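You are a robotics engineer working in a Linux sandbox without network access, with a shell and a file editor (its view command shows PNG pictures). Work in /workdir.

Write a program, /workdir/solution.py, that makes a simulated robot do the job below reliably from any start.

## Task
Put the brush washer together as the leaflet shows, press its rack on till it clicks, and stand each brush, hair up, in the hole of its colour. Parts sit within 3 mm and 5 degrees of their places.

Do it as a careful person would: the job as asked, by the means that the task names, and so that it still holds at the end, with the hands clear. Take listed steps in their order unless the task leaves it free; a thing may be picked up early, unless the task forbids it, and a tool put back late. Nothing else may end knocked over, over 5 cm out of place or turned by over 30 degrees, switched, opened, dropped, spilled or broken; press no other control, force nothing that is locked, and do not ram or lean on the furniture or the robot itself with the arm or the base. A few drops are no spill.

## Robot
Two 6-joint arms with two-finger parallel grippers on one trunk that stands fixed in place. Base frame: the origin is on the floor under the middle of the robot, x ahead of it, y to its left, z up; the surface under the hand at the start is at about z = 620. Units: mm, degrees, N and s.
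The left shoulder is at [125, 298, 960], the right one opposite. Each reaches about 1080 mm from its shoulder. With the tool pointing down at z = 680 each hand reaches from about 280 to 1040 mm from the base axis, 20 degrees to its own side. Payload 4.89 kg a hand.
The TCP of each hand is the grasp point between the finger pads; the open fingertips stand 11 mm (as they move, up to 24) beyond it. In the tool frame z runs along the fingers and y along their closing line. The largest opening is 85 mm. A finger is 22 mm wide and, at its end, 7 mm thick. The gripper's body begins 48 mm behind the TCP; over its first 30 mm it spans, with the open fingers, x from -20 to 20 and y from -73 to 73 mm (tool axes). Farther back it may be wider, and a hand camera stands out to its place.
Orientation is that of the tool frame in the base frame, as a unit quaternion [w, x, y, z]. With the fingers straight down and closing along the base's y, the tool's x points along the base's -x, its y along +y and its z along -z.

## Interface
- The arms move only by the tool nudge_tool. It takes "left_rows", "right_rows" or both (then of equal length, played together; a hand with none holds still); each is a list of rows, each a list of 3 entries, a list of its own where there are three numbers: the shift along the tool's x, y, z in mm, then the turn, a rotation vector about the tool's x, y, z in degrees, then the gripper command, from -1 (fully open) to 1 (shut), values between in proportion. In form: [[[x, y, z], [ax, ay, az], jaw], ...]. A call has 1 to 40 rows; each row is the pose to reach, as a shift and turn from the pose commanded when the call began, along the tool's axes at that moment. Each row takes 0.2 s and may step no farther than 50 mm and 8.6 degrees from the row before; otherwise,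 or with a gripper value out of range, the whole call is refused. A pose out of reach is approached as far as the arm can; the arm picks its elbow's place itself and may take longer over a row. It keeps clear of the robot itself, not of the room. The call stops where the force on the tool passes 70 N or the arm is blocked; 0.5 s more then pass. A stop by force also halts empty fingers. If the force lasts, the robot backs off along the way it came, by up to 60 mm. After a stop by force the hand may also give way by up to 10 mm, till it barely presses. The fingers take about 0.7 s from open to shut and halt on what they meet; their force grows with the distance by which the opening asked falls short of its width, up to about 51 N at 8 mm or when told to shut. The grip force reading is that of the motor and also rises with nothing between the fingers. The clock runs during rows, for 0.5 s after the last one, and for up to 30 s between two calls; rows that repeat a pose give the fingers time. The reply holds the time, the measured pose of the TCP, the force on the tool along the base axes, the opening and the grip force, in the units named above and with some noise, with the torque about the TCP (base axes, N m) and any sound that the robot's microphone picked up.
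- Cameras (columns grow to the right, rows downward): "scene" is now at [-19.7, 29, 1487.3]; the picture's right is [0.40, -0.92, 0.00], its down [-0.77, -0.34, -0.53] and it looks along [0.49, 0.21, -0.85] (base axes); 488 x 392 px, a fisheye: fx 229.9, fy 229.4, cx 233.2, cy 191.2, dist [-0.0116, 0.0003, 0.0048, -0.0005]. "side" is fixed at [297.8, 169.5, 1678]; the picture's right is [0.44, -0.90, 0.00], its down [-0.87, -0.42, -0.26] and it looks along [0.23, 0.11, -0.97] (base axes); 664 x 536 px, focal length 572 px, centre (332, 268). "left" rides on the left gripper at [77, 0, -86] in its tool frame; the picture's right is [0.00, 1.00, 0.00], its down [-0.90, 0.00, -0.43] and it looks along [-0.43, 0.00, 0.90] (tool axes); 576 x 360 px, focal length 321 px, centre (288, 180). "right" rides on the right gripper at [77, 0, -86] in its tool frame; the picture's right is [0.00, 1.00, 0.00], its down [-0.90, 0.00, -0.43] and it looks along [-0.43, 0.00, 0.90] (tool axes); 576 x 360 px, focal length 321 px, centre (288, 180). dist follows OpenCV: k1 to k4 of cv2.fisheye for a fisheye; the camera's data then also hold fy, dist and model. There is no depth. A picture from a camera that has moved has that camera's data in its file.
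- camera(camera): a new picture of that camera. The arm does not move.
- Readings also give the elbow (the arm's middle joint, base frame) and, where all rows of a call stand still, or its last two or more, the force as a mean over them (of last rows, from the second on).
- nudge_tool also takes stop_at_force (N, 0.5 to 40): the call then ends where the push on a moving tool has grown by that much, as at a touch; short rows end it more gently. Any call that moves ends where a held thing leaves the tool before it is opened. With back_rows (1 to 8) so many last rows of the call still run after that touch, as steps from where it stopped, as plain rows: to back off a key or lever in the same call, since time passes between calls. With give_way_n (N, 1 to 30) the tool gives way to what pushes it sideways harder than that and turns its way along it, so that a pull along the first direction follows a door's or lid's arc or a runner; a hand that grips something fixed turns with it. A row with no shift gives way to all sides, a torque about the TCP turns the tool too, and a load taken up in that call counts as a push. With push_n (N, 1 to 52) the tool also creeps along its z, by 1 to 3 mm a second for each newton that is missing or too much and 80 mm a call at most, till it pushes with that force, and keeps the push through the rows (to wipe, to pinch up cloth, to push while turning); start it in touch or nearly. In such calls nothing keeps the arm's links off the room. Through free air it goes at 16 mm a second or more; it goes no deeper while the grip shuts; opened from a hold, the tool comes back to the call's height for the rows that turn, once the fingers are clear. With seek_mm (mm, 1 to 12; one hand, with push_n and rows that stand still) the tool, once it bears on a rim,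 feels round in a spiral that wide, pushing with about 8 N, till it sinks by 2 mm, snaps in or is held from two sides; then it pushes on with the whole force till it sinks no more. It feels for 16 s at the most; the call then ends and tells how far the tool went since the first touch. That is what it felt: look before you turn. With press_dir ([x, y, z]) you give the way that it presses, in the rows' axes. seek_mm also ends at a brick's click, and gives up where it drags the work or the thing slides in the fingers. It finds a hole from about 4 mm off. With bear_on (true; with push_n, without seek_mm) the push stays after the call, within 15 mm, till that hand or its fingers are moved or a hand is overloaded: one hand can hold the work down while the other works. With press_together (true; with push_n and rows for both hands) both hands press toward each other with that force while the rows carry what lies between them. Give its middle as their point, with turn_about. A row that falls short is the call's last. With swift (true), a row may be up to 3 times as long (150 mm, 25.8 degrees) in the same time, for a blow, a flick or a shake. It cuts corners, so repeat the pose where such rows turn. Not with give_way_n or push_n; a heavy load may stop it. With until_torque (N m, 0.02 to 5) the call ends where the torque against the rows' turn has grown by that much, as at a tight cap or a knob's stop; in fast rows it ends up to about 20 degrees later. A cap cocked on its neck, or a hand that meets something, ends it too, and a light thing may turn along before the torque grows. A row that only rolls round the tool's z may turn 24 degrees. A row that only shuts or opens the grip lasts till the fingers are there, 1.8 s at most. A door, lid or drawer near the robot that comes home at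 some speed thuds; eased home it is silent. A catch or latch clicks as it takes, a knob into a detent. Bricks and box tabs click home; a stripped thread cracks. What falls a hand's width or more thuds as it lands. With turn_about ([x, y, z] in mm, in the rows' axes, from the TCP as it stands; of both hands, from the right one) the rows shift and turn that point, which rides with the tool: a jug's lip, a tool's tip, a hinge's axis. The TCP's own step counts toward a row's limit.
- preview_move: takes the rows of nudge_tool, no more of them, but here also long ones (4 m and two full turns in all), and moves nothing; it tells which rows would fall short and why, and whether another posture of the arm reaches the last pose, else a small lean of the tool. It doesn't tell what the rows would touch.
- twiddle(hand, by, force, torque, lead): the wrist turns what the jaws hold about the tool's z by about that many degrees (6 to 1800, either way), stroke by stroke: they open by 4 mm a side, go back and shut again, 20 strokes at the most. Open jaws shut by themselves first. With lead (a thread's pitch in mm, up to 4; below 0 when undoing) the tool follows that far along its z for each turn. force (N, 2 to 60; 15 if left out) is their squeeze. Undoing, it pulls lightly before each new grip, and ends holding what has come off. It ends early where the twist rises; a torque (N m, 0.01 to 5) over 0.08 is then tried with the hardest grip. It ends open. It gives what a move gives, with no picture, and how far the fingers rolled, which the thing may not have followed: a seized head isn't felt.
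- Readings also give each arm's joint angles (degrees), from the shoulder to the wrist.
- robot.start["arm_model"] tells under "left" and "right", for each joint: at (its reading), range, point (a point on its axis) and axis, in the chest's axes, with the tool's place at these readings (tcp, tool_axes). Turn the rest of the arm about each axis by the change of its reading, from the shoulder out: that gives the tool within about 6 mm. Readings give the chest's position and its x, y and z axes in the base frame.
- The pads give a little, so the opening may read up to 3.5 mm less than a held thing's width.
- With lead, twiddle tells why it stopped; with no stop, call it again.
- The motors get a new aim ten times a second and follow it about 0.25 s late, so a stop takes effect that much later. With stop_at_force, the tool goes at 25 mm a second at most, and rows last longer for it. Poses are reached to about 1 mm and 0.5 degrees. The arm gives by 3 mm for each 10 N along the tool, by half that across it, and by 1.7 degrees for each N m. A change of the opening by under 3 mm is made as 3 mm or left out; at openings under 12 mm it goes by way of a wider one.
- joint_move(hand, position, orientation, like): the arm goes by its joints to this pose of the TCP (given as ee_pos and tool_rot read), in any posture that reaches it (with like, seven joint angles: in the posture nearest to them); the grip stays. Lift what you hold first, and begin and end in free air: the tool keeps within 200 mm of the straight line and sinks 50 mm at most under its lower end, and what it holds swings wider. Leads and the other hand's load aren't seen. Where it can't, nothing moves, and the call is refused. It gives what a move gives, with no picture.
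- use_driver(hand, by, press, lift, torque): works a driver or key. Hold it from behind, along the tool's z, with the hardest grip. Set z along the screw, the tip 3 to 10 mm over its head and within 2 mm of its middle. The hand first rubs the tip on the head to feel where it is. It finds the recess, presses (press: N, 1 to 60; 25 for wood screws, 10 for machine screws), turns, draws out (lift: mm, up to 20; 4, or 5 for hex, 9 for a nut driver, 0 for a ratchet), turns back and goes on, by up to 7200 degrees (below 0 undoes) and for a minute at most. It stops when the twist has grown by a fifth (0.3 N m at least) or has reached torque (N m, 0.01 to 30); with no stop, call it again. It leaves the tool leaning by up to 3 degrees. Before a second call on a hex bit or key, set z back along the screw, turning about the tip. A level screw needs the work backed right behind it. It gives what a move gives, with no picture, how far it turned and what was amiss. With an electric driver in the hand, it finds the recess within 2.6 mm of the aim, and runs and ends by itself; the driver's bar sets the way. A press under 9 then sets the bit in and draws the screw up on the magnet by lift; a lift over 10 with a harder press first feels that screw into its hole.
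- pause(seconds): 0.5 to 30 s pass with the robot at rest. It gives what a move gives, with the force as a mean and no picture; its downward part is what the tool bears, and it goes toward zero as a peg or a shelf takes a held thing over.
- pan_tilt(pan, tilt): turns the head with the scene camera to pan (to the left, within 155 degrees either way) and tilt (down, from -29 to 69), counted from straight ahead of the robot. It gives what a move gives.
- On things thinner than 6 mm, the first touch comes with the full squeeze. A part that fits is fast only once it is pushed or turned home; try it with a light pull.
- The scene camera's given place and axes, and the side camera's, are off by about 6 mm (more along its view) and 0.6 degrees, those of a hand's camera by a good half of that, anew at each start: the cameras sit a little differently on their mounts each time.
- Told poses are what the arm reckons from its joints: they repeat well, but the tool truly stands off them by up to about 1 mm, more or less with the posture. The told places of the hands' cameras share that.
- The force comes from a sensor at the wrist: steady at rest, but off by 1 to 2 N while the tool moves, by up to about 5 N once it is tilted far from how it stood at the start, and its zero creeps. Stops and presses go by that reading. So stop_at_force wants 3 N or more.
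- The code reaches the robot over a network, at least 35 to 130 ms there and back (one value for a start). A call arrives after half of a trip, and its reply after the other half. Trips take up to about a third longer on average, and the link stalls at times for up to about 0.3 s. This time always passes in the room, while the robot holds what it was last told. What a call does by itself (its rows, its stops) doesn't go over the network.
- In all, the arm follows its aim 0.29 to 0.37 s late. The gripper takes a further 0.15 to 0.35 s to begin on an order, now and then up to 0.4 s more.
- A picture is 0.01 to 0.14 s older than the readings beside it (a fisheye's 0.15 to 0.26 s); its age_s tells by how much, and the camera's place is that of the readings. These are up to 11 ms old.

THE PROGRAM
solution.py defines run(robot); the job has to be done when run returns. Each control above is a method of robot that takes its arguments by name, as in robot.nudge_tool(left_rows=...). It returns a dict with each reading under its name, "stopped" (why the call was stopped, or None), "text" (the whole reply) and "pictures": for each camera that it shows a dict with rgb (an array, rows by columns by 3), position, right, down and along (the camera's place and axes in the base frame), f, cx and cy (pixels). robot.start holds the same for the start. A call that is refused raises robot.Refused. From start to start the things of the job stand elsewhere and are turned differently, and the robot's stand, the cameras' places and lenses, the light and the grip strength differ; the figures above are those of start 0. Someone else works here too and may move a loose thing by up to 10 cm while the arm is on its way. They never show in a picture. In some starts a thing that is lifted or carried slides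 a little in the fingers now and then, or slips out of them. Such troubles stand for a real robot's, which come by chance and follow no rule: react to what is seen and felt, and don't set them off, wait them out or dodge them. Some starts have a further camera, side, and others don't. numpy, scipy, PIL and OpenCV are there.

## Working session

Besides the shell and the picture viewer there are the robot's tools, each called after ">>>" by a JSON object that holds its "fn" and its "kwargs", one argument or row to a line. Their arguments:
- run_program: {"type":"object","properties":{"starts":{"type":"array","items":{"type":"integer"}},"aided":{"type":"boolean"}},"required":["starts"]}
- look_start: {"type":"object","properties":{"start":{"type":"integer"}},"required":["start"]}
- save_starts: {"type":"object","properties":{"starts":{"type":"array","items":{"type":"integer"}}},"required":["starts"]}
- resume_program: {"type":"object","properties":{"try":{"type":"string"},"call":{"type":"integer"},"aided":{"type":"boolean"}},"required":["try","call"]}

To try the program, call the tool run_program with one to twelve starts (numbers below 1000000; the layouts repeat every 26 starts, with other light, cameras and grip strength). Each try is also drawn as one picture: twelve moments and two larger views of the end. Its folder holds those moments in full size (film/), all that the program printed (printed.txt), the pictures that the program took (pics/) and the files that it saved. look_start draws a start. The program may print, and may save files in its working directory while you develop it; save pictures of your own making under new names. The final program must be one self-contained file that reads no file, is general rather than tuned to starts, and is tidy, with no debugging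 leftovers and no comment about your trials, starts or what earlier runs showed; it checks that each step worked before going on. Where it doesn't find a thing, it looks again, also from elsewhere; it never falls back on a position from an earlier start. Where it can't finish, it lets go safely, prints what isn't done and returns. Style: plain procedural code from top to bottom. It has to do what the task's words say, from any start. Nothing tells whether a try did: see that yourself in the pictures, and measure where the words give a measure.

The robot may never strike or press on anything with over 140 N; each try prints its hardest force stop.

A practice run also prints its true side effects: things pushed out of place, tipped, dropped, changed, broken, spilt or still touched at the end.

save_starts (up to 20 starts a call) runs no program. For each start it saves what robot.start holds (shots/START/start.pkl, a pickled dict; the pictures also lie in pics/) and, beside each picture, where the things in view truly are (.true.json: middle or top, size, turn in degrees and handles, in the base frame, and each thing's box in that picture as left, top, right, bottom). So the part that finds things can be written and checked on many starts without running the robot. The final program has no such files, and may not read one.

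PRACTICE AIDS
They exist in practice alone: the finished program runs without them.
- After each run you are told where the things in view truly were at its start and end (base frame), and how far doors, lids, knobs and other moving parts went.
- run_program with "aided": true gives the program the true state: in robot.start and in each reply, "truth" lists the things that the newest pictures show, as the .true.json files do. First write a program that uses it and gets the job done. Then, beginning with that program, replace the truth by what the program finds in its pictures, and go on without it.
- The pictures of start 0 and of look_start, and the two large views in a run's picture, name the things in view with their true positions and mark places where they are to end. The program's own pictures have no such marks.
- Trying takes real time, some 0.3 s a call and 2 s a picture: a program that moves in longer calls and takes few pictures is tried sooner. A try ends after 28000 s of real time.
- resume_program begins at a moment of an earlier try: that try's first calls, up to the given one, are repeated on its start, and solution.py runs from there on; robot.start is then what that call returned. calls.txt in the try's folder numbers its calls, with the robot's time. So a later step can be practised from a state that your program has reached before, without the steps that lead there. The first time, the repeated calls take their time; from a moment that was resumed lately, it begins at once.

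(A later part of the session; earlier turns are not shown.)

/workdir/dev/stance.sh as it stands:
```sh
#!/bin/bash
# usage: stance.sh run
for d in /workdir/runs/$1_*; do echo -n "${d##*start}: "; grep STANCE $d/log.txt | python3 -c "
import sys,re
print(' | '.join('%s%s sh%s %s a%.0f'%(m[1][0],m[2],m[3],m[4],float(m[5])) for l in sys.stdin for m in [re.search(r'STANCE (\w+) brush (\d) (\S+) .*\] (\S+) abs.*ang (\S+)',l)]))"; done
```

>>> {"fn": "run_program", "kwargs": {
  "starts": [390,393,398,406,407,409]
}}

```text
start 390: the program ran to its end; ended at 1262 s after 462 calls; force stops 0; side effects: none; picture: runs/045_start390/film.png
truly, at the start (base frame, mm): long divider middle [718.0, 440.0, 672.0], turned 180.0 degrees; short divider middle [633.0, 440.0, 672.0], turned -90.0 degrees; scrub plate middle [646.0, 608.0, 670.0], turned -171.0 degrees; wiper comb middle [497.0, 377.0, 644.0], turned 179.0 degrees; flat wash brush middle [605.0, -71.0, 649.0], turned -90.0 degrees; stippling brush middle [605.0, -9.0, 649.0], turned -90.0 degrees; pointed brush middle [605.0, -131.0, 649.0], turned -90.0 degrees; brush rack middle [808.0, -92.0, 646.0], turned 12.0 degrees; brush basin middle [638.0, 200.0, 664.0], turned -90.0 degrees; washer parts board middle [638.0, 200.0, 635.0], turned -90.0 degrees
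truly, at the end (base frame, mm): long divider middle [609.0, 197.0, 674.0], turned -90.0 degrees; short divider middle [609.0, 148.0, 674.0], turned -90.0 degrees; scrub plate middle [609.0, 253.0, 675.0], turned -90.0 degrees; wiper comb middle [609.0, 245.0, 702.0], turned 90.0 degrees; flat wash brush middle [719.0, 252.0, 740.0], turned -77.0 degrees; stippling brush middle [721.0, 199.0, 740.0], turned -101.0 degrees; pointed brush middle [721.0, 147.0, 740.0], turned -79.0 degrees; brush rack middle [722.0, 200.0, 667.0], turned -90.0 degrees
truly, parts that move: top plan chest drawer slides from 0 (shut) to 613 (open) mm: 0 at the start, 0 to 0 on the way, 0 at the end; second plan chest drawer slides from 0 (shut) to 613 (open) mm: 0 at the start, 0 to 0 on the way, 0 at the end; third plan chest drawer slides from 0 (shut) to 613 (open) mm: 0 at the start, 0 to 0 on the way, 0 at the end
The washer is assembled and the brushes stand in it.

start 393: the program ran to its end; ended at 1229 s after 502 calls; force stops 0; side effects: none; picture: runs/045_start393/film.png
truly, at the start (base frame, mm): long divider middle [668.0, 140.0, 672.0], turned -180.0 degrees; short divider middle [583.0, 140.0, 672.0], turned -90.0 degrees; scrub plate middle [655.0, 305.0, 670.0], turned 125.0 degrees; wiper comb middle [424.0, 101.0, 644.0], turned -9.0 degrees; flat wash brush middle [556.0, -371.0, 649.0], turned -90.0 degrees; stippling brush middle [555.0, -309.0, 649.0], turned -90.0 degrees; pointed brush middle [556.0, -431.0, 649.0], turned -90.0 degrees; brush rack middle [502.0, -491.0, 646.0], turned 172.0 degrees; brush basin middle [588.0, -100.0, 664.0], turned -90.0 degrees; washer parts board middle [588.0, -100.0, 635.0], turned -90.0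 degrees
truly, at the end (base frame, mm): long divider middle [559.0, -103.0, 674.0], turned -90.0 degrees; short divider middle [559.0, -151.0, 674.0], turned -90.0 degrees; scrub plate middle [559.0, -46.0, 675.0], turned -90.0 degrees; wiper comb middle [559.0, -55.0, 702.0], turned -90.0 degrees; flat wash brush middle [671.0, -48.0, 740.0], turned -79.0 degrees; stippling brush middle [672.0, -101.0, 740.0], turned -101.0 degrees; pointed brush middle [671.0, -152.0, 740.0], turned -79.0 degrees; brush rack middle [672.0, -100.0, 667.0], turned -90.0 degrees
truly, parts that move: top plan chest drawer slides from 0 (shut) to 613 (open) mm: 0 at the start, 0 to 0 on the way, 0 at the end; second plan chest drawer slides from 0 (shut) to 613 (open) mm: 0 at the start, 0 to 0 on the way, 0 at the end; third plan chest drawer slides from 0 (shut) to 613 (open) mm: 0 at the start, 0 to 0 on the way, 0 at the end
The washer is assembled and the brushes stand in it.

start 398: the program ran to its end; ended at 1687 s after 578 calls; force stops 0; side effects: none; picture: runs/045_start398/film.png
truly, at the start (base frame, mm): long divider middle [768.0, 290.0, 672.0], turned 180.0 degrees; short divider middle [683.0, 290.0, 672.0], turned -90.0 degrees; scrub plate middle [758.0, 473.0, 670.0], turned 122.0 degrees; wiper comb middle [501.0, 170.0, 635.0], turned -3.0 degrees; flat wash brush middle [655.0, -221.0, 649.0], turned -90.0 degrees; stippling brush middle [655.0, -159.0, 649.0], turned -90.0 degrees; pointed brush middle [655.0, -281.0, 649.0], turned -90.0 degrees; brush rack middle [787.0, -356.0, 646.0], turned -150.0 degrees; brush basin middle [688.0, 50.0, 664.0], turned -90.0 degrees; washer parts board middle [688.0, 50.0, 635.0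], turned -90.0 degrees
truly, at the end (base frame, mm): long divider middle [658.0, 47.0, 674.0], turned -90.0 degrees; short divider middle [658.0, -1.0, 674.0], turned -90.0 degrees; scrub plate middle [658.0, 103.0, 675.0], turned -90.0 degrees; wiper comb middle [658.0, 95.0, 702.0], turned -90.0 degrees; flat wash brush middle [771.0, 102.0, 740.0], turned -79.0 degrees; stippling brush middle [772.0, 50.0, 740.0], turned -102.0 degrees; pointed brush middle [770.0, -3.0, 740.0], turned -78.0 degrees; brush rack middle [771.0, 50.0, 667.0], turned -90.0 degrees
truly, parts that move: top plan chest drawer slides from 0 (shut) to 613 (open) mm: 0 at the start, 0 to 0 on the way, 0 at the end; second plan chest drawer slides from 0 (shut) to 613 (open) mm: 0 at the start, 0 to 0 on the way, 0 at the end; third plan chest drawer slides from 0 (shut) to 613 (open) mm: 0 at the start, 0 to 0 on the way, 0 at the end
The washer is assembled and the brushes stand in it.

start 406: the program ran to its end; ended at 1382 s after 452 calls; force stops 0; side effects: none; picture: runs/045_start406/film.png
truly, at the start (base frame, mm): long divider middle [301.0, 714.0, 672.0], turned -135.0 degrees; short divider middle [241.0, 653.0, 672.0], turned -45.0 degrees; scrub plate middle [167.0, 770.0, 670.0], turned -45.0 degrees; wiper comb middle [78.0, 785.0, 640.0], turned 132.0 degrees; flat wash brush middle [583.0, 273.0, 649.0], turned -45.0 degrees; stippling brush middle [540.0, 317.0, 649.0], turned -45.0 degrees; pointed brush middle [626.0, 231.0, 649.0], turned -45.0 degrees; brush rack middle [755.0, 254.0, 646.0], turned 22.0 degrees
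truly, at the end (base frame, mm): long divider middle [396.0, 465.0, 674.0], turned -45.0 degrees; short divider middle [431.0, 430.0, 674.0], turned 135.0 degrees; scrub plate middle [355.0, 504.0, 675.0], turned -45.0 degrees; wiper comb middle [362.0, 498.0, 702.0], turned 135.0 degrees; flat wash brush middle [438.0, 583.0, 740.0], turned 58.0 degrees; stippling brush middle [473.0, 546.0, 740.0], turned -55.0 degrees; pointed brush middle [509.0, 509.0, 740.0], turned -34.0 degrees; brush rack middle [474.0, 547.0, 667.0], turned -45.0 degrees; dryer switch middle [565.0, -733.0, 798.0], slid to 0.0 (shut 0.0, open 12.0); hair dryer middle [548.0, -773.0, 778.0], turned -135.0 degrees
truly, parts that move: top plan chest drawer slides from 0 (shut) to 613 (open) mm: 0 at the start, 0 to 0 on the way, 0 at the end; second plan chest drawer slides from 0 (shut) to 613 (open) mm: 0 at the start, 0 to 0 on the way, 0 at the end; third plan chest drawer slides from 0 (shut) to 613 (open) mm: 0 at the start, 0 to 0 on the way, 0 at the end; dryer switch slides from 0 (shut) to 12 (open) mm: 0 at the start, 0 to 0 on the way, 0 at the end
The washer is assembled and the brushes stand in it.

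start 407: the program ran to its end; ended at 1778 s after 576 calls; force stops 0; side effects: none; picture: runs/045_start407/film.png
truly, at the start (base frame, mm): long divider middle [301.0, 714.0, 672.0], turned -135.0 degrees; short divider middle [241.0, 653.0, 672.0], turned -45.0 degrees; scrub plate middle [174.0, 815.0, 670.0], turned -9.0 degrees; wiper comb middle [262.0, 538.0, 644.0], turned -46.0 degrees; flat wash brush middle [583.0, 273.0, 649.0], turned -45.0 degrees; stippling brush middle [540.0, 317.0, 649.0], turned -45.0 degrees; pointed brush middle [626.0, 231.0, 649.0], turned -45.0 degrees; brush rack middle [664.0, 420.0, 646.0], turned -39.0 degrees
truly, at the end (base frame, mm): long divider middle [396.0, 465.0, 674.0], turned -45.0 degrees; short divider middle [431.0, 431.0, 674.0], turned 135.0 degrees; scrub plate middle [355.0, 505.0, 675.0], turned -45.0 degrees; wiper comb middle [362.0, 498.0, 702.0], turned -45.0 degrees; flat wash brush middle [437.0, 583.0, 740.0], turned 57.0 degrees; stippling brush middle [472.0, 549.0, 740.0], turned -56.0 degrees; pointed brush middle [512.0, 510.0, 740.0], turned -33.0 degrees; brush rack middle [473.0, 547.0, 667.0], turned -45.0 degrees; dryer switch middle [565.0, -733.0, 798.0], slid to 0.0 (shut 0.0, open 12.0); hair dryer middle [548.0, -773.0, 778.0], turned -135.0 degrees
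truly, parts that move: top plan chest drawer slides from 0 (shut) to 613 (open) mm: 0 at the start, 0 to 0 on the way, 0 at the end; second plan chest drawer slides from 0 (shut) to 613 (open) mm: 0 at the start, 0 to 0 on the way, 0 at the end; third plan chest drawer slides from 0 (shut) to 613 (open) mm: 0 at the start, 0 to 0 on the way, 0 at the end; dryer switch slides from 0 (shut) to 12 (open) mm: 0 at the start, 0 to 0 on the way, 0 at the end
Trying again, since the comb was not gripped.
The washer is assembled and the brushes stand in it.

start 409: the program ran to its end; ended at 1406 s after 482 calls; force stops 0; side effects: none; picture: runs/045_start409/film.png
truly, at the start (base frame, mm): long divider middle [301.0, 714.0, 672.0], turned -135.0 degrees; short divider middle [241.0, 653.0, 672.0], turned -45.0 degrees; scrub plate middle [68.0, 710.0, 670.0], turned -53.0 degrees; wiper comb middle [228.0, 479.0, 644.0], turned 46.0 degrees; flat wash brush middle [583.0, 273.0, 649.0], turned -45.0 degrees; stippling brush middle [540.0, 317.0, 649.0], turned -45.0 degrees; pointed brush middle [626.0, 231.0, 649.0], turned -45.0 degrees; brush rack middle [785.0, 381.0, 643.0], turned -27.0 degrees
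truly, at the end (base frame, mm): long divider middle [396.0, 465.0, 674.0], turned -45.0 degrees; short divider middle [431.0, 430.0, 674.0], turned 135.0 degrees; scrub plate middle [355.0, 505.0, 675.0], turned -45.0 degrees; wiper comb middle [362.0, 498.0, 702.0], turned -45.0 degrees; flat wash brush middle [438.0, 583.0, 740.0], turned 147.0 degrees; stippling brush middle [475.0, 543.0, 740.0], turned -57.0 degrees; pointed brush middle [512.0, 511.0, 740.0], turned -34.0 degrees; brush rack middle [474.0, 547.0, 667.0], turned -45.0 degrees; dryer switch middle [565.0, -733.0, 798.0], slid to 0.0 (shut 0.0, open 12.0); hair dryer middle [548.0, -773.0, 778.0], turned -135.0 degrees
truly, parts that move: top plan chest drawer slides from 0 (shut) to 613 (open) mm: 0 at the start, 0 to 0 on the way, 0 at the end; second plan chest drawer slides from 0 (shut) to 613 (open) mm: 0 at the start, 0 to 0 on the way, 0 at the end; third plan chest drawer slides from 0 (shut) to 613 (open) mm: 0 at the start, 0 to 0 on the way, 0 at the end; dryer switch slides from 0 (shut) to 12 (open) mm: 0 at the start, 0 to 0 on the way, 0 at the end
The washer is assembled and the brushes stand in it.
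```

```bash
cd /workdir && ls runs | tail -6 | tr '\n' ' '; dev/stance.sh 045
```

```text
045_start390 045_start393 045_start398 045_start406 045_start407 045_start409 390: r0 sh0.97 2.67 a60 | y0 sh1.00 1.05 a60 | g0 sh0.96 3.21 a60 | r0 sh0.97 2.52 a60 | y0 sh1.00 0.85 a60 | g0 sh0.97 1.15 a60 | r0 sh0.97 2.20 a60 | y0 sh1.00 0.83 a60 | g0 sh0.96 0.72 a60
393: r0 sh0.96 0.49 a60 | y0 sh1.00 1.09 a60 | g0 sh0.98 3.56 a60 | r0 sh0.96 0.37 a60 | y0 sh1.00 0.67 a60 | g0 sh0.98 2.51 a60 | r0 sh0.96 0.42 a60 | y0 sh1.00 0.68 a60 | g0 sh0.98 2.61 a60 | r0 sh0.97 0.31 a60 | y0 sh1.00 0.76 a60 | g0 sh0.98 3.29 a60 | r0 sh0.97 0.46 a60 | y0 sh1.00 0.63 a60 | g0 sh0.98 0.81 a60
398: r0 sh0.96 0.43 a60 | y0 sh1.00 3.10 a60 | g0 sh0.94 4.50 a60 | r0 sh0.96 0.58 a60 | y0 sh1.00 3.57 a60 | g0 sh1.00 0.85 a60 | r0 sh0.96 0.59 a60 | y0 sh1.00 1.15 a60 | g0 sh0.98 0.90 a60
406: r0 sh0.96 0.78 a105 | y0 sh1.00 0.76 a105 | g0 sh0.98 1.22 a105
407: r0 sh0.96 1.30 a105 | y0 sh1.00 2.42 a105 | g0 sh0.95 2.77 a105 | r0 sh0.96 1.53 a75 | y0 sh1.00 2.41 a75 | g0 sh0.91 2.86 a75 | r0 sh0.97 1.59 a75 | y0 sh0.97 2.11 a75 | g0 sh0.92 1.18 a75
409: r0 sh0.80 1.70 a105 | y0 sh0.78 0.65 a105 | g0 sh0.97 2.04 a105
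```

```bash
cd /workdir && wc -l dev/p*.py && cat dev/build.sh && cat dev/stance.sh
```

```text
    45 dev/p0_dev.py
   232 dev/p1_base.py
   386 dev/p2_arm.py
   404 dev/p3_see.py
   230 dev/p4_look.py
   790 dev/p5_job.py
  2087 total
#!/bin/bash
# usage: build.sh dev|final [job file] [out]
cd /workdir/dev
job=${2:-p5_job.py}; out=${3:-/workdir/solution.py}
if [ "$1" = final ]; then
  cat p1_base.py p2_arm.py p3_see.py p4_look.py $job | sed -E 's/^from p[0-9]_[a-z]+ import \*$/\n/' | grep -v '#DEV' > $out
else
  cat p1_base.py p0_dev.py p2_arm.py p3_see.py p4_look.py $job | sed -E 's/^from p[0-9]_[a-z]+ import \*$/\n/' > $out
fi
python3 -m py_compile $out && wc -l $out
#!/bin/bash
# usage: stance.sh run
for d in /workdir/runs/$1_*; do echo -n "${d##*start}: "; grep STANCE $d/log.txt | python3 -c "
import sys,re
print(' | '.join('%s%s sh%s %s a%.0f'%(m[1][0],m[2],m[3],m[4],float(m[5])) for l in sys.stdin for m in [re.search(r'STANCE (\w+) brush (\d) (\S+) .*\] (\S+) abs.*ang (\S+)',l)]))"; done
```

```bash
cd /workdir && cat dev/p5_job.py
```

```text
from p4_look import *
# ---------------------------------------------------------------- choosing grips

PINCHES = {   # a point that the fingertips reach past, the axis along which they close, the width there, and a cost
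    'long divider': [((x, 0, z), 'y', 4, cost) for x in (-35, 35) for z, cost in ((45, 0), (60, 1))]
                    + [((x, 0, z), 'x', 30, 1) for x in (-35, 35) for z in (71, 75)]
                    + [((0, y, 32.4), 'z', 65, 0) for y in (-2.1, 2.1)],
    'short divider': [((x, 0, z), 'y', 4, cost) for x, z, cost in ((0, 45, 0), (0, 60, 1), (-28, 40, 1), (28, 40, 1))]
                     + [((0, 0, z), 'x', 30, 1) for z in (71, 75)]
                     + [((x, y, 32.4), 'z', 65, 0) for x in (-30, 30) for y in (-2.1, 2.1)],
    'scrub plate': [((0, 26.4, z), axis, span, cost + (z - 45) / 15) for z in (45, 55, 65)
                    for axis, span, cost in (('y', 6, 0), ('x', 28, 0.5))]
                   + [((x, y, 3), 'z', 6, 2) for x in (-50, 50) for y in (-30, 30)],
    'comb': [((x, 0, 13), 'y', 8, abs(x) / 40) for x in (-55, -35, -18, 0, 18, 35, 55)]
            + [((x, 0, 15), 'z', 30, abs(x) / 100) for x in (-64, -18, 0, 18, 64)],
    'rack': [((x, 0, z), 'y', 34, abs(x) / 30 + (z - 35) / 15) for x in (-45, -25, 0, 25, 45) for z in (35, 48)]
            + [((x, 0, 31), 'z', 62, abs(x) / 50) for x in (-52, -26, 0, 26, 52)],
    **{name: [((0, 0, z), 'y', 10.5, abs(z - 110) / 30) for z in (80, 95, 110, 125)] for name in BRUSHES}}
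RAKE = 'green brush'   # its ferrule is round, so it can be held there to push things with its butt
PINCHES[RAKE].append(((0, 0, 152), 'y', 9, 6))
ENTRY = {'long divider': 65, 'short divider': 65, 'scrub plate': 65, 'comb': 11, 'rack': 7,
         **dict.fromkeys(BRUSHES, RACK_TOP - HOLE_FLOOR)}   # how high over its seat a part begins to go in
STANDS = {'long divider': FLAT, 'short divider': FLAT, 'comb': ON_END, 'rack': UPRIGHT + ON_END,
          'scrub plate': UPRIGHT + [turn(x=35)],   # let go on its edge like this, it settles upright
          **dict.fromkeys(BRUSHES, ON_END[:1])}   # how a part is set down for its last grip
LIES = {'scrub plate': RESTS['scrub plate'], 'comb': UPRIGHT + [turn(x=100), turn(x=-100)], 'rack': FLAT}   # and before
IN_THE_PADS = np.array([1, 0, 1, 0, 1, 0])   # the ways in which a part can slide and turn between the fingers
PADS = np.array([[0, 0, 3, 24]])   # a ball round them
STANDOFF, HOVER = 50, 40
ROOM_TO_LET_GO = 9
WORST = 25   # the highest cost of a move that is still made


def pad_contact(name, G, span):
    """The area in which a pad meets a part, for a tool pose in the part's frame."""
    tip, areas = fingertip(span), []
    x, z = (grid.ravel() for grid in np.meshgrid(np.arange(-10.25, 11, 1.5), np.arange(tip - 0.75, tip - 37, -1.5)))
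    for side in (-1, 1):
        points = apply(G, np.c_[x, np.full_like(x, side * (span / 2 - 0.7)), z])[:, None]
        areas.append(((points > SHAPES[name][:, 0]) & (points < SHAPES[name][:, 1])).all(2).any(1).sum() * 1.5 ** 2)
    return min(areas)


@lru_cache(None)
def grips(name):
    """The ways to hold a part: the tool's pose in the part's frame, the width, the opening on approach, a cost."""
    axes, found = {'x': turn(z=90), 'y': np.eye(4), 'z': turn(x=90)}, []
    reaches = [(0, 16), (0, 11), (0, 7), (0, 3.5)] + [(corner, depth) for corner in (-11, 11) for depth in (12, 6, 2)]
    angles = range(0, 360, 9)
    for (point, axis, span, cost), angle, (corner, depth) in itertools.product(PINCHES[name], angles, reaches):
        G = shift(*point) @ axes[axis] @ DOWN @ turn(y=angle) @ shift(corner, 0, depth - fingertip(span))
        area = pad_contact(name, G, span)
        if area > 6 and (corner == 0 or angle % 90):
            cost += (16 - depth) / 6 + abs(corner) / 7 + max(45 / np.sqrt(area) - 3, 0)
            for flipped, room in itertools.product((G, G @ turn(z=180)), (18, 9)):
                overhang = max(apply(inv(flipped), lattice(SHAPES[name]))[..., 0].max() - 65, 0)
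                end_on = max(70 - np.hypot(*apply(flipped, CAMERA[:3])[:2]), 0) * (name in BRUSHES)
                found.append(SimpleNamespace(pose=flipped, width=span, opening=min(span + room, OPEN),
                                             cost=cost + (room < 18) / 2 + overhang / 50 + end_on / 30))
    return found


def slant(T):
    """How far a tool pose is from pointing straight down."""
    return np.degrees(np.arccos(np.clip(-T[2, 2], -1, 1)))


def leaning(T):
    """A cost for a tool pose that does not point straight down."""
    return (slant(T) / 35) ** 2 if slant(T) < 62 and abs(T[2, 1]) < 0.7 else np.inf


def tightness(hand, checks):
    """A cost for little room around the arm. Each check is a tool pose, an opening, a load and the surroundings."""
    cost = 0
    for T, opening, load, world in checks:
        q = solve(hand, T)
        gap = clearance(hand, q, opening, load, world, state.parked[other(hand)])
        if gap < 0.3:
            return np.inf
        cost = max(cost, 3 / gap + strain(hand, q))
    return cost


def placing_cost(hand, name, grip, T, rise, full, bare):
    """The cost of lowering a part to a pose and letting go. The surroundings are given with and without it there."""
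    P, opening = T @ grip.pose, min(grip.width + ROOM_TO_LET_GO, OPEN)
    checks = [(P @ shift(z=-back), opening, None, full if back else bare) for back in (0, STANDOFF / 2, STANDOFF)]
    return tightness(hand, checks + [(shift(z=rise) @ P, grip.width, (name, inv(grip.pose)), bare)])


def seats(name):
    """The poses in which a part may end, each with a cost."""
    if name in BRUSHES:
        hole = state.places['rack'] @ shift(BRUSHES[name], 0, HOLE_FLOOR)
        return [(hole @ turn(z=90 + roll), 0 if roll % 180 == 0 else 4) for roll in range(0, 360, 30)]
    return [(state.places['basin'] @ SEATS[name] @ turn(z=roll), 0) for roll in (0, 180)[:1 + (name in REVERSIBLE)]]


def seat_planner(name):
    """Gives a function that tells, for a hand and a grip, the cost of its best seat and that seat's number."""
    options, bare, known = seats(name), surroundings(without=[name]), {}
    worlds = [surroundings(more={name: seat}) for seat, _ in options]

    def best_seat(hand, grip):
        key = hand, grip.pose.tobytes()
        if key not in known:
            costs = [(cost, n) for n, (seat, cost) in enumerate(options) if slant(seat @ grip.pose) < 75]
            known[key] = next(cheapest(costs, lambda n: placing_cost(
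                hand, name, grip, options[n][0], ENTRY[name] + HOVER, worlds[n], bare)), (np.inf, None))
        return known[key]

    return best_seat


def suitable_grips(name, T, attitudes):
    """The grips that suit a part both at a pose and in one of the attitudes, with their costs, the cheapest first."""
    costs = [(grip.cost + leaning(T @ grip.pose) + min(leaning(A @ grip.pose) for A in attitudes), grip)
             for grip in grips(name) if T[2, :3] @ grip.pose[:3, 2] < 0]
    return sorted((entry for entry in costs if entry[0] < WORST), key=lambda entry: entry[0])


def mistrust(name, grip):
    """A cost for a grip that is like those that have failed."""
    return sum(4 for part, G in state.misses if part == name and np.abs(G - grip.pose).max(0) @ [1, 1, 1, 0.05] < 1.5)


def pick_options(name, T, attitudes, onward, patience):
    """Yields the cost, the hand and the grip of the ways to pick up a part at a pose.

    It is to be set down in one of the attitudes, at a cost that the onward function tells.
    """
    full, bare = surroundings(more={name: T}), surroundings(without=[name])
    waiting = {hand: 0 if is_home(other(hand)) else 0.3 for hand in HANDS}
    options = [(cost + mistrust(name, grip) + waiting[hand] + state.random.uniform(0, 2 * state.troubles), (hand, grip))
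               for cost, grip in suitable_grips(name, T, attitudes) for hand in HANDS]

    def extra(option):
        hand, grip = option
        P = T @ grip.pose
        checks = [(P @ shift(z=-back), grip.opening, None, full) for back in (0, STANDOFF / 2, STANDOFF)]
        checks += [(shift(z=rise) @ P, grip.width, None, bare) for rise in (0, STANDOFF)]
        cost = tightness(hand, checks)
        return cost if cost == np.inf else cost + onward(hand, grip)[0]

    return cheapest(options, extra, patience)


def free_places(name, attitudes):
    """Poses in which a part can rest on the board or the table, near where it is and near the basin, with costs."""
    def poses_at(cost, top, F):
        poses = [F @ turn(z=yaw) @ resting(name, attitude) for attitude in attitudes for yaw in range(0, 360, 30)]
        return [(cost, T) for T in poses if inset(apply(T, lattice(SHAPES[name])), top) > 6
                and gap_to_things(carry(shift(z=12) @ T, part_balls(name)), bare) > 9]

    here, bare, spots = centre(name, things(None)[name]), surroundings(without=[name]), []
    for x, y in itertools.product(range(-125, 451, 25), range(-450, 451, 25)):
        on_board = inset(apply(state.board, [x, y, 0]), BOARD[0]) > 0
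        F = state.board @ shift(x, y, 0 if on_board else -BOARD_THICKNESS)
        low, high = (gap_to_things(carry(F, np.array([[0, 0, z, 0]])), bare) for z in (25, 90))
        if low > 24:
            detour = np.linalg.norm(F[:2, 3] - here[:2]) / 200 + max(200 - inset(F[:3, 3], TABLE), 0) / 80
            spots.append((detour + (90 - high) / 20 + (not on_board), BOARD[0] if on_board else TABLE, F))
    spots.sort(key=lambda entry: entry[0])
    return sum(itertools.islice(filter(None, itertools.starmap(poses_at, spots[::3])), 30), [])


def stand_planner(name, attitudes, onward, drop=0):
    """Gives a function that tells, for a hand and a grip, the cost and the pose of a good place to set a part down."""
    places = [(cost, shift(z=drop) @ T) for cost, T in free_places(name, attitudes)]
    bare, known = surroundings(without=[name]), {}

    def best_stand(hand, grip):
        def extra(n):
            T = places[n][1]
            if solve(hand, T @ grip.pose) is None:
                return np.inf
            cost = placing_cost(hand, name, grip, T, HOVER, surroundings(more={name: T}), bare)
            if cost < np.inf and n not in known:
                known[n] = onward(T)
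            return cost + known.get(n, 0)

        options = sorted((cost, n) for n, (cost, T) in enumerate(places) if slant(T @ grip.pose) < 70)
        cost, n = next(cheapest(options[:150], extra, 6), (np.inf, None))
        return cost, None if n is None else places[n][1]

    return best_stand


def planners(name):
    """Yields the attitudes in which a part is set down next, with their planner: for no new grip, for one, for two."""
    def leads_on(attitude, later, onward):
        return any(onward(hand, grip)[0] < np.inf
                   for _, grip in suitable_grips(name, attitude, later) for hand in HANDS)

    stage = UPRIGHT, seat_planner(name)
    for table in (STANDS, LIES):
        yield stage
        attitudes = [attitude for attitude in table.get(name, []) if leads_on(attitude, *stage)]
        if not attitudes:
            return
        stage = attitudes, stand_planner(name, attitudes, lambda T, then=stage: next(
            pick_options(name, T, *then, 3), [np.inf])[0])
    yield stage


def ways_to_pick(name):
    """Yields a few ways to pick up a part: first those that take it straight to its place."""
    for stage, patience in zip(planners(name), (40, 8, 2)):
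        yield from itertools.islice(pick_options(name, state.places[name], *stage, patience), 4)


# ---------------------------------------------------------------- taking and letting go

def holder_of(name):
    return next((hand for hand, load in state.held.items() if load and load[0] == name), None)


def grip_of(hand):
    """The grip on a held part: the one that was taken, with what the part has since slid and turned in the pads."""
    slide = twist(inv(state.held[hand][1] @ state.taken[hand])) * IN_THE_PADS
    return SimpleNamespace(pose=state.taken[hand] @ pose(slide), width=state.spans[hand])


def come_up(hand, name, grip):
    """Brings the open fingers to rest at the standoff before a part. False if they cannot get there."""
    go_home(other(hand))
    set_fingers(hand, grip.opening)
    if not travel(hand, state.places[name] @ grip.pose @ shift(z=-STANDOFF)):
        return False
    rest()
    return True


def pinch(hand, name, grip, T):
    """Takes the fingers from the standoff round a part at a pose, and shuts them."""
    goal, stroke = T @ grip.pose, fingertip(grip.width) - fingertip(grip.opening)
    on_floor = gap_to_things(carry(goal, hand_balls(round(grip.width))), surroundings(without=[name])) < 1.8
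    if not move(hand, goal @ shift(z=-STANDOFF)) and not move(hand, goal @ shift(z=-4), 5, stop_at_force=6):
        if move(hand, goal @ shift(z=on_floor * (stroke + 3)), 0.7, stop_at_force=4):
            move(hand, tool(hand) @ shift(z=-stroke - 0.5))
        log('arrived', twist(inv(goal) @ tool(hand))) #DEV
        if apart(tool(hand), goal)[0] < stroke + 4:
            set_fingers(hand, 0)
    if abs(width(hand) - grip.width + 0.5) > 2.5 or state.opening[hand]:
        set_fingers(hand, grip.opening)
        move(hand, goal @ shift(z=-STANDOFF))
        state.misses.append((name, grip.pose))
        raise Trouble(f'the {name} was not gripped')
    state.taken[hand] = grip.pose @ pose(twist(inv(goal) @ tool(hand)) * IN_THE_PADS)
    state.held[hand], state.spans[hand] = (name, inv(state.taken[hand])), width(hand)
    del state.places[name]


def take(hand, name, grip):
    """Comes up to a part, looks once more, grips it and lifts it. False if the hand cannot get there."""
    if not come_up(hand, name, grip):
        return False
    result = fit(name, state.places[name], [snap(hand)], (1.5, 1.5, 1, 0.5, 0.5, 0.7))
    if result.share < 0.55 and result.weight > 4:
        raise Trouble(f'the {name} was no longer where it had been')
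    pinch(hand, name, grip, result.pose)
    stopped = move(hand, shift(z=STANDOFF) @ state.aim[hand], 5, stop_at_force=30)
    if stopped:
        raise Trouble(f'the {name} could not be lifted: {stopped}')
    return True


def let_go(hand):
    """Takes the push off, opens the fingers a little and draws them back.

    An upright brush topples against its hole at the least flick. It is first eased off its butt, and the fingers
    part by just a gap, which keeps it upright until it stands still.
    """
    name, H = state.held[hand]
    upright = name in BRUSHES and (tool(hand) @ H)[2, 2] > 0.9
    move(hand, shift(z=0.8 * upright) @ tool(hand) @ shift(z=-0.8 * upright))
    state.places[name], state.held[hand] = tool(hand) @ H, None
    for room in (1.5, ROOM_TO_LET_GO) if upright else [ROOM_TO_LET_GO]:
        set_fingers(hand, min(state.spans[hand] + room, OPEN))
    move(hand, state.aim[hand] @ shift(z=-STANDOFF), 8)


def fetch(name, options):
    """Picks a part up in the first of these ways that the hand can get to. Gives that hand, or None."""
< truncated lines 286-455 >
..._at_force=10)


def rake_in(name, best_push):
    """Pushes a part with the butt of a brush until it can be gripped, and puts the brush back. False if it cannot."""
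    def onward(hand, grip):
        return best_push(hand, grip, RAKE) if grip.pose[2, 3] > HANDLE[-1, 0] else [np.inf]

    inspect(RAKE)
    if name not in state.places:
        raise Trouble(f'the {name} was no longer where it had been')
    T = state.places[RAKE]
    hand = fetch(RAKE, itertools.islice(pick_options(RAKE, T, ON_END[:1], onward, 6), 4))
    if not hand:
        return False
    for _ in range(5):
        _, *plan = best_push(hand, grip_of(hand), RAKE)
        if not plan:
            break
        before = centre(name, state.places[name])
        push(hand, name, *plan)
        inspect(name)
        missed = np.linalg.norm(centre(name, state.places[name]) - before) < np.linalg.norm(plan[1]) / 5
        if missed or pick_cost(name, state.places[name], list(planners(name))[:2]) < np.inf:
            break
        best_push = push_planner(name, better_places(name))
    set_down(hand, T)
    return True


def bring_within_reach(name):
    """Pushes a part that cannot be gripped where it is: with the shut fingers, or, if they do badly, with a brush."""
    goals = better_places(name)
    best_push = push_planner(name, goals)
    cost, *plan, hand = min(([*best_push(hand, SHUT_FINGERS), hand] for hand in HANDS), key=lambda entry: entry[0])
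    log('bare push', hand, float(cost), [round(float(goal[0]), 1) for goal in goals[:12]]) #DEV
    if goals and name != RAKE and cost > max(goals[0][0] + 8, WORST) and rake_in(name, best_push):
        return
    if not plan:
        raise Trouble(f'there was no way to pick up the {name}')
    push(hand, name, *plan)


# ---------------------------------------------------------------- putting parts in

def is_seated(name):
    """Whether a part was last seen in its place. A brush may lean in its hole, and the rack may still need pressing."""
    if name not in state.places:
        return False
    errors = [twist(inv(seat) @ state.places[name]) for seat, _ in seats(name)]
    log('seated?', name, min(errors, key=np.linalg.norm)) #DEV
    if name in BRUSHES:
        butt, mouth = apply(inv(seats(name)[0][0]) @ state.places[name], [[0, 0, 0], [0, 0, ENTRY[name]]])
        return np.hypot(*mouth[:2]) < 5 and abs(butt[2]) < 15 and slant(state.places[name] @ DOWN) < 8
    return any((np.abs(error) < (2.7, 2.7, 4.5 if name == 'rack' else 2.7, 4, 4, 4)).all() for error in errors)


def pecks(name):
    """Where a part feels for its way in: at its place, then along a spiral round it, turned a little to and fro."""
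    x, y = (1.2, 1.2) if name in BRUSHES else (0.75, 0.45)
    return [shift(x * k ** 0.5 * np.cos(2.4 * k), y * k ** 0.5 * np.sin(2.4 * k)) @ turn(z=(0, 0.5, -0.5)[k % 3])
            for k in range(12)]


def put_in(hand, name, number):
    base, entry = 'rack' if name in BRUSHES else 'basin', ENTRY[name]
    inside = entry - min(entry / 4.5, 5)
    doubt = min(inside, 12)   # a part that seems to stop within this of its seat is let go and then looked at

    def seat():
        return seats(name)[number][0]

    def over(height, aside=np.eye(4)):
        return seat() @ shift(z=height) @ aside @ inv(state.held[hand][1])

    def offset():
        return twist(inv(seat()) @ tool(hand) @ state.held[hand][1])

    def lower(height, step, limit):
        return move(hand, shift(z=height - offset()[2]) @ state.aim[hand], step, stop_at_force=limit)

    def watch():
        rest()
        if not check_hold(hand, refit_washer(base, [snap(camera) for camera in cameras])):
            raise Trouble(f'the {name} could not be made out in the hand')
        log('offset', offset()) #DEV
        if np.linalg.norm(offset()[3:]) > 45:
            raise Trouble(f'the {name} lay another way round in the hand')

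    go_home(other(hand))
    if not travel(hand, over(entry + HOVER)):
        raise Trouble(f'the {name} could not be brought over its place')
    cameras = post_watcher(hand, [over(entry), over(0), over(0) @ shift(z=-STANDOFF)])
    watch()
    for _ in range(4):
        if move(hand, over(max(entry + 6, offset()[2]))) or move(hand, over(entry + 6), 5, stop_at_force=6):
            raise Trouble(f'the {name} touched something over its place')
        watch()
        if np.abs(offset() - [0, 0, entry + 6, 0, 0, 0]).max() < 2.5:
            break
    for aside in pecks(name):
        move(hand, over(entry + 3, aside), 1, stop_at_force=4)
        log('offset', offset()) #DEV
        if not move(hand, over(entry - 8, aside), 0.7, stop_at_force=4) or offset()[2] < inside:
            break
        log('peck', offset()) #DEV
        move(hand, over(entry + 3, aside), 2)
    else:
        raise Trouble(f'the {name} found no way in')
    if offset()[2] > doubt:
        lower(doubt - 1, 4, 10)
    log('down', offset()) #DEV
    lower(-doubt, 0.7, 6)
    log('seated', offset()) #DEV
    if offset()[2] > doubt - 1:
        watch()
    if offset()[2] > doubt:
        raise Trouble(f'the {name} did not go in')
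    let_go(hand)
    rest()
    result = fit(name, seat(), refit_washer(base, [snap(camera) for camera in cameras]), (2, 2, 4, 2, 2, 2))
    log('left', name, float(result.share), float(result.weight)) #DEV
    if result.share > 0.6:
        state.places[name] = right_way_round(name, result.pose, result.views)
    else:
        inspect(name)


def press_rack():
    """Presses on the middle of the rack with shut fingers until it clicks."""
    def room_for(option):
        return tightness(option[0], [(shift(z=up) @ option[1], 0, None, world) for up in (10, 40)])

    top, world = state.places['rack'] @ shift(z=RACK_TOP), surroundings()
    options = [(lean / 10 + (not is_home(other(hand))) + abs(yaw % 180 - 90) / 90,
                (hand, top @ turn(z=yaw) @ DOWN @ turn(y=lean * side) @ shift(z=-fingertip(0))))
               for hand in HANDS for yaw in range(0, 360, 90) for lean in (0, 8, 16) for side in (-1, 1)]
    for _, (hand, T) in itertools.islice(cheapest(options, room_for), 4):
        go_home(other(hand))
        set_fingers(hand, 0)
        if travel(hand, shift(z=30) @ T):
            move(hand, shift(z=-5) @ T, 2, stop_at_force=5)
            log('touch', twist(inv(T) @ tool(hand))) #DEV
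            for push in (15, 30, 42, 52):
                if not state.clicked:
                    nudge(hand, [state.aim[hand]] * 10, push_n=push, press_dir=(-tool(hand)[2, :3]).tolist())
                    log('pressed', twist(inv(T) @ tool(hand))) #DEV
            move(hand, shift(z=30) @ T, 5)
            break
    if not state.clicked:
        raise Trouble('the rack did not click')
    state.places['rack'] = seats('rack')[0][0]


def advance(name):
    """Takes a part one stage on: into the hand, to a place for a new grip, or into its seat."""
    for hand, load in state.held.items():
        if load and load[0] != name:
            put_aside(hand)
    hand = holder_of(name)
    if not hand:
        inspect(name)
        if not is_seated(name):
            survey([loose for loose in STEPS if loose in state.last_seen])
            if not fetch(name, ways_to_pick(name)):
                bring_within_reach(name)
        return
    if name == 'rack' or state.troubles and name not in BRUSHES:
        check_hold(hand, [snap(hand)])
    for regrips, (_, planner) in enumerate(planners(name)):
        for slack in (0, 5):   # a finger may touch down this much before the part, which then drops the rest
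            grip = grip_of(hand)
            grip.pose = grip.pose @ shift(z=-slack)
            cost, goal = planner(hand, grip)
            if cost < WORST * (1 + regrips):
                log('goal', name, regrips, slack, float(cost), twist(inv(state.board) @ goal) if regrips else goal) #DEV
                return set_down(hand, goal) if regrips else put_in(hand, name, goal)
    state.misses.append((name, state.taken[hand]))
    put_aside(hand)


def recover(name):
    """Gets the hands clear after a trouble. A part that keeps giving trouble is set down to be gripped anew."""
    for hand in HANDS:
        state.aim[hand] = tool(hand)
        rise(hand)
    if state.washer_lost:
        find_basin(HANDS)
    if holder_of(name) and state.troubles % 3 == 0:
        put_aside(holder_of(name))


def fit_part(name):
    """Works on a part until it has been seen in its place, starting over from where things are after a trouble."""
    state.troubles, state.clicked, upset = 0, False, False
    for _ in range(30):
        try:
            if upset:
                recover(name)
            upset = False
            if not is_seated(name):
                advance(name)
            elif name == 'rack' and not state.clicked:
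                press_rack()
            else:
                return state.done.append(name)
        except (Trouble, state.robot.Refused) as trouble:
            print(f'Trying again, since {trouble}.')
            log('TROUBLE', trouble) #DEV
            state.troubles, upset = state.troubles + 1, True
            if state.troubles == 10:
                break
    raise Trouble(f'the {name} could not be put in its place')


# ---------------------------------------------------------------- setting the brushes upright

OFF_AXIS = 2.5   # how far the middle of a brush may be from the axis of its hole


def leaning_brushes():
    """Looks at the brushes from two sides. Gives those that lean too far."""
    rings = np.concatenate([circle([0, 0, z], 10, 6)[:, 0] for z in (60, 100)])
    points, views, shun = np.concatenate([apply(state.places[name], rings) for name in BRUSHES]), [], []
    for _ in range(2):
        views.append(look(HANDS, points, 250, 38, shun))
        if views[-1] is None:
            raise Trouble('there was no place from which to see the brushes')
        shun = [side * headings(views, points.mean(0))[0] for side in (-1, 1)]
    views, found = refit_washer('rack', views), []
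    for name in BRUSHES:
        seat = seats(name)[0][0]
        result = fit(name, seat, views, (2, 2, 4, 2, 2, 2))
        log('STANCE', name, 0, float(result.share), centre(name, inv(seat) @ result.pose)[:2], float(np.hypot(*centre(name, inv(seat) @ result.pose)[:2])), 'abs', round(result.weight), 'ang', float(np.degrees(np.arccos(np.dot(*headings(views, points.mean(0))))))) #DEV
        if result.share > 0.6:
            state.places[name] = result.pose
            if np.hypot(*centre(name, inv(seat) @ result.pose)[:2]) > OFF_AXIS:
                found.append(name)
    return found


def recentre(name):
    """Grips a brush in its hole, from whichever side can be reached, and sets it upright in the middle."""
    for _ in range(6):
        options = pick_options(name, state.places[name], ON_END, lambda hand, grip: [0], 10)
        for _, (hand, grip) in itertools.islice(options, 2):
            log('pick', name, hand, float(_), twist(grip.pose), grip.opening) #DEV
            if come_up(hand, name, grip):
                refit_washer('rack', [snap(hand)])
                T, seat = state.places[name], seats(name)[0][0]
                pinch(hand, name, grip, T)
                move(hand, shift(*(seat - T)[:2, 3]) @ level(T) @ state.taken[hand], 1, stop_at_force=4)
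                return let_go(hand)
        state.places[name] = state.places[name] @ turn(z=30)
    raise Trouble(f'the {name} could not be reached in its hole')


def straighten_brushes():
    """The brushes have play in their holes. Sets them upright until none is seen to lean too far."""
    state.troubles = 0
    for _ in range(10):
        try:
            names = leaning_brushes()
            if not names:
                return
            for name in state.random.permutation(names).tolist():
                recentre(name)
        except (Trouble, state.robot.Refused) as trouble:
            print(f'Trying again, since {trouble}.')
            log('TROUBLE', trouble) #DEV
            state.troubles += 1
            for name in BRUSHES:
                state.places.setdefault(name, seats(name)[0][0])
            recover(None)
    print('A brush may still lean in its hole.')


# ---------------------------------------------------------------- the job

def begin(robot):
    start = robot.start
    state.robot, state.reading, state.random = robot, start, np.random.default_rng(0)
    state.chest = shift(*start['chest position'])
    state.shoulders = {hand: state.chest @ shift(*start['arm_model'][hand]['point'][0]) for hand in HANDS}
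    state.ranges = {hand: JOINT_RANGE.copy() for hand in HANDS}
    state.homes = {hand: joints(hand) for hand in HANDS}
    state.parked = {hand: np.concatenate(arm_balls(hand, joints(hand), OPEN)) for hand in HANDS}
    state.backward = {hand: reaches_backward(joints(hand)) for hand in HANDS}
    state.mounts = {hand: inv(tool(hand)) @ told_eye(start['pictures'][hand]) for hand in HANDS}
    state.aim = {hand: tool(hand) for hand in HANDS}
    state.opening, state.held, state.taken, state.spans = dict.fromkeys(HANDS, OPEN), dict.fromkeys(HANDS), {}, {}
    state.places, state.last_seen, state.done, state.hue_counts, state.leaflet = {}, {}, [], {}, None
    state.misses = []
    state.searching, state.washer_lost, state.clicked, state.troubles = True, False, False, 0


def look_over():
    """Looks at the finished washer from several sides. Gives the parts that none of the looks shows in their places."""
    unseen, views = list(STEPS), []
    while unseen and len(views) < 4:
        views.append(look_at(HANDS, 'basin', views, distance=380, elevation=58))
        view = refit_washer('basin', views[-1:])
        fits = {name: fit(name, state.places[name], view, (1.5,) * 6) for name in unseen}
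        log('over', [(name[:3], round(float(r.share), 2), round(r.weight)) for name, r in fits.items()]) #DEV
        unseen = [name for name in unseen if fits[name].share < 0.6 or fits[name].weight < 4]
    return unseen


def clear_hands():
    """Sets down what is still held and takes both hands away from the work."""
    for hand in sorted(HANDS, key=lambda hand: bool(state.held[hand])) * 2:
        try:
            state.aim[hand] = tool(hand)
            rise(hand)
            if state.held[hand]:
                put_aside(hand)
            go_home(hand)
        except (Trouble, state.robot.Refused) as trouble:
            print(f'While clearing the hands, {trouble}.')


def run(robot):
    robot = counted(robot) #DEV
    begin(robot)
    try:
        get_bearings()
        for name in STEPS:
            log('=====', name) #DEV
            fit_part(name)
        straighten_brushes()
        left = look_over()
    except (Trouble, robot.Refused) as trouble:
        print(f'Stopping, since {trouble}.')
        left = [name for name in STEPS if name not in state.done]
    clear_hands()
    print('Not in place: ' + ', '.join(left) + '.' if left else 'The washer is assembled and the brushes stand in it.')
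```

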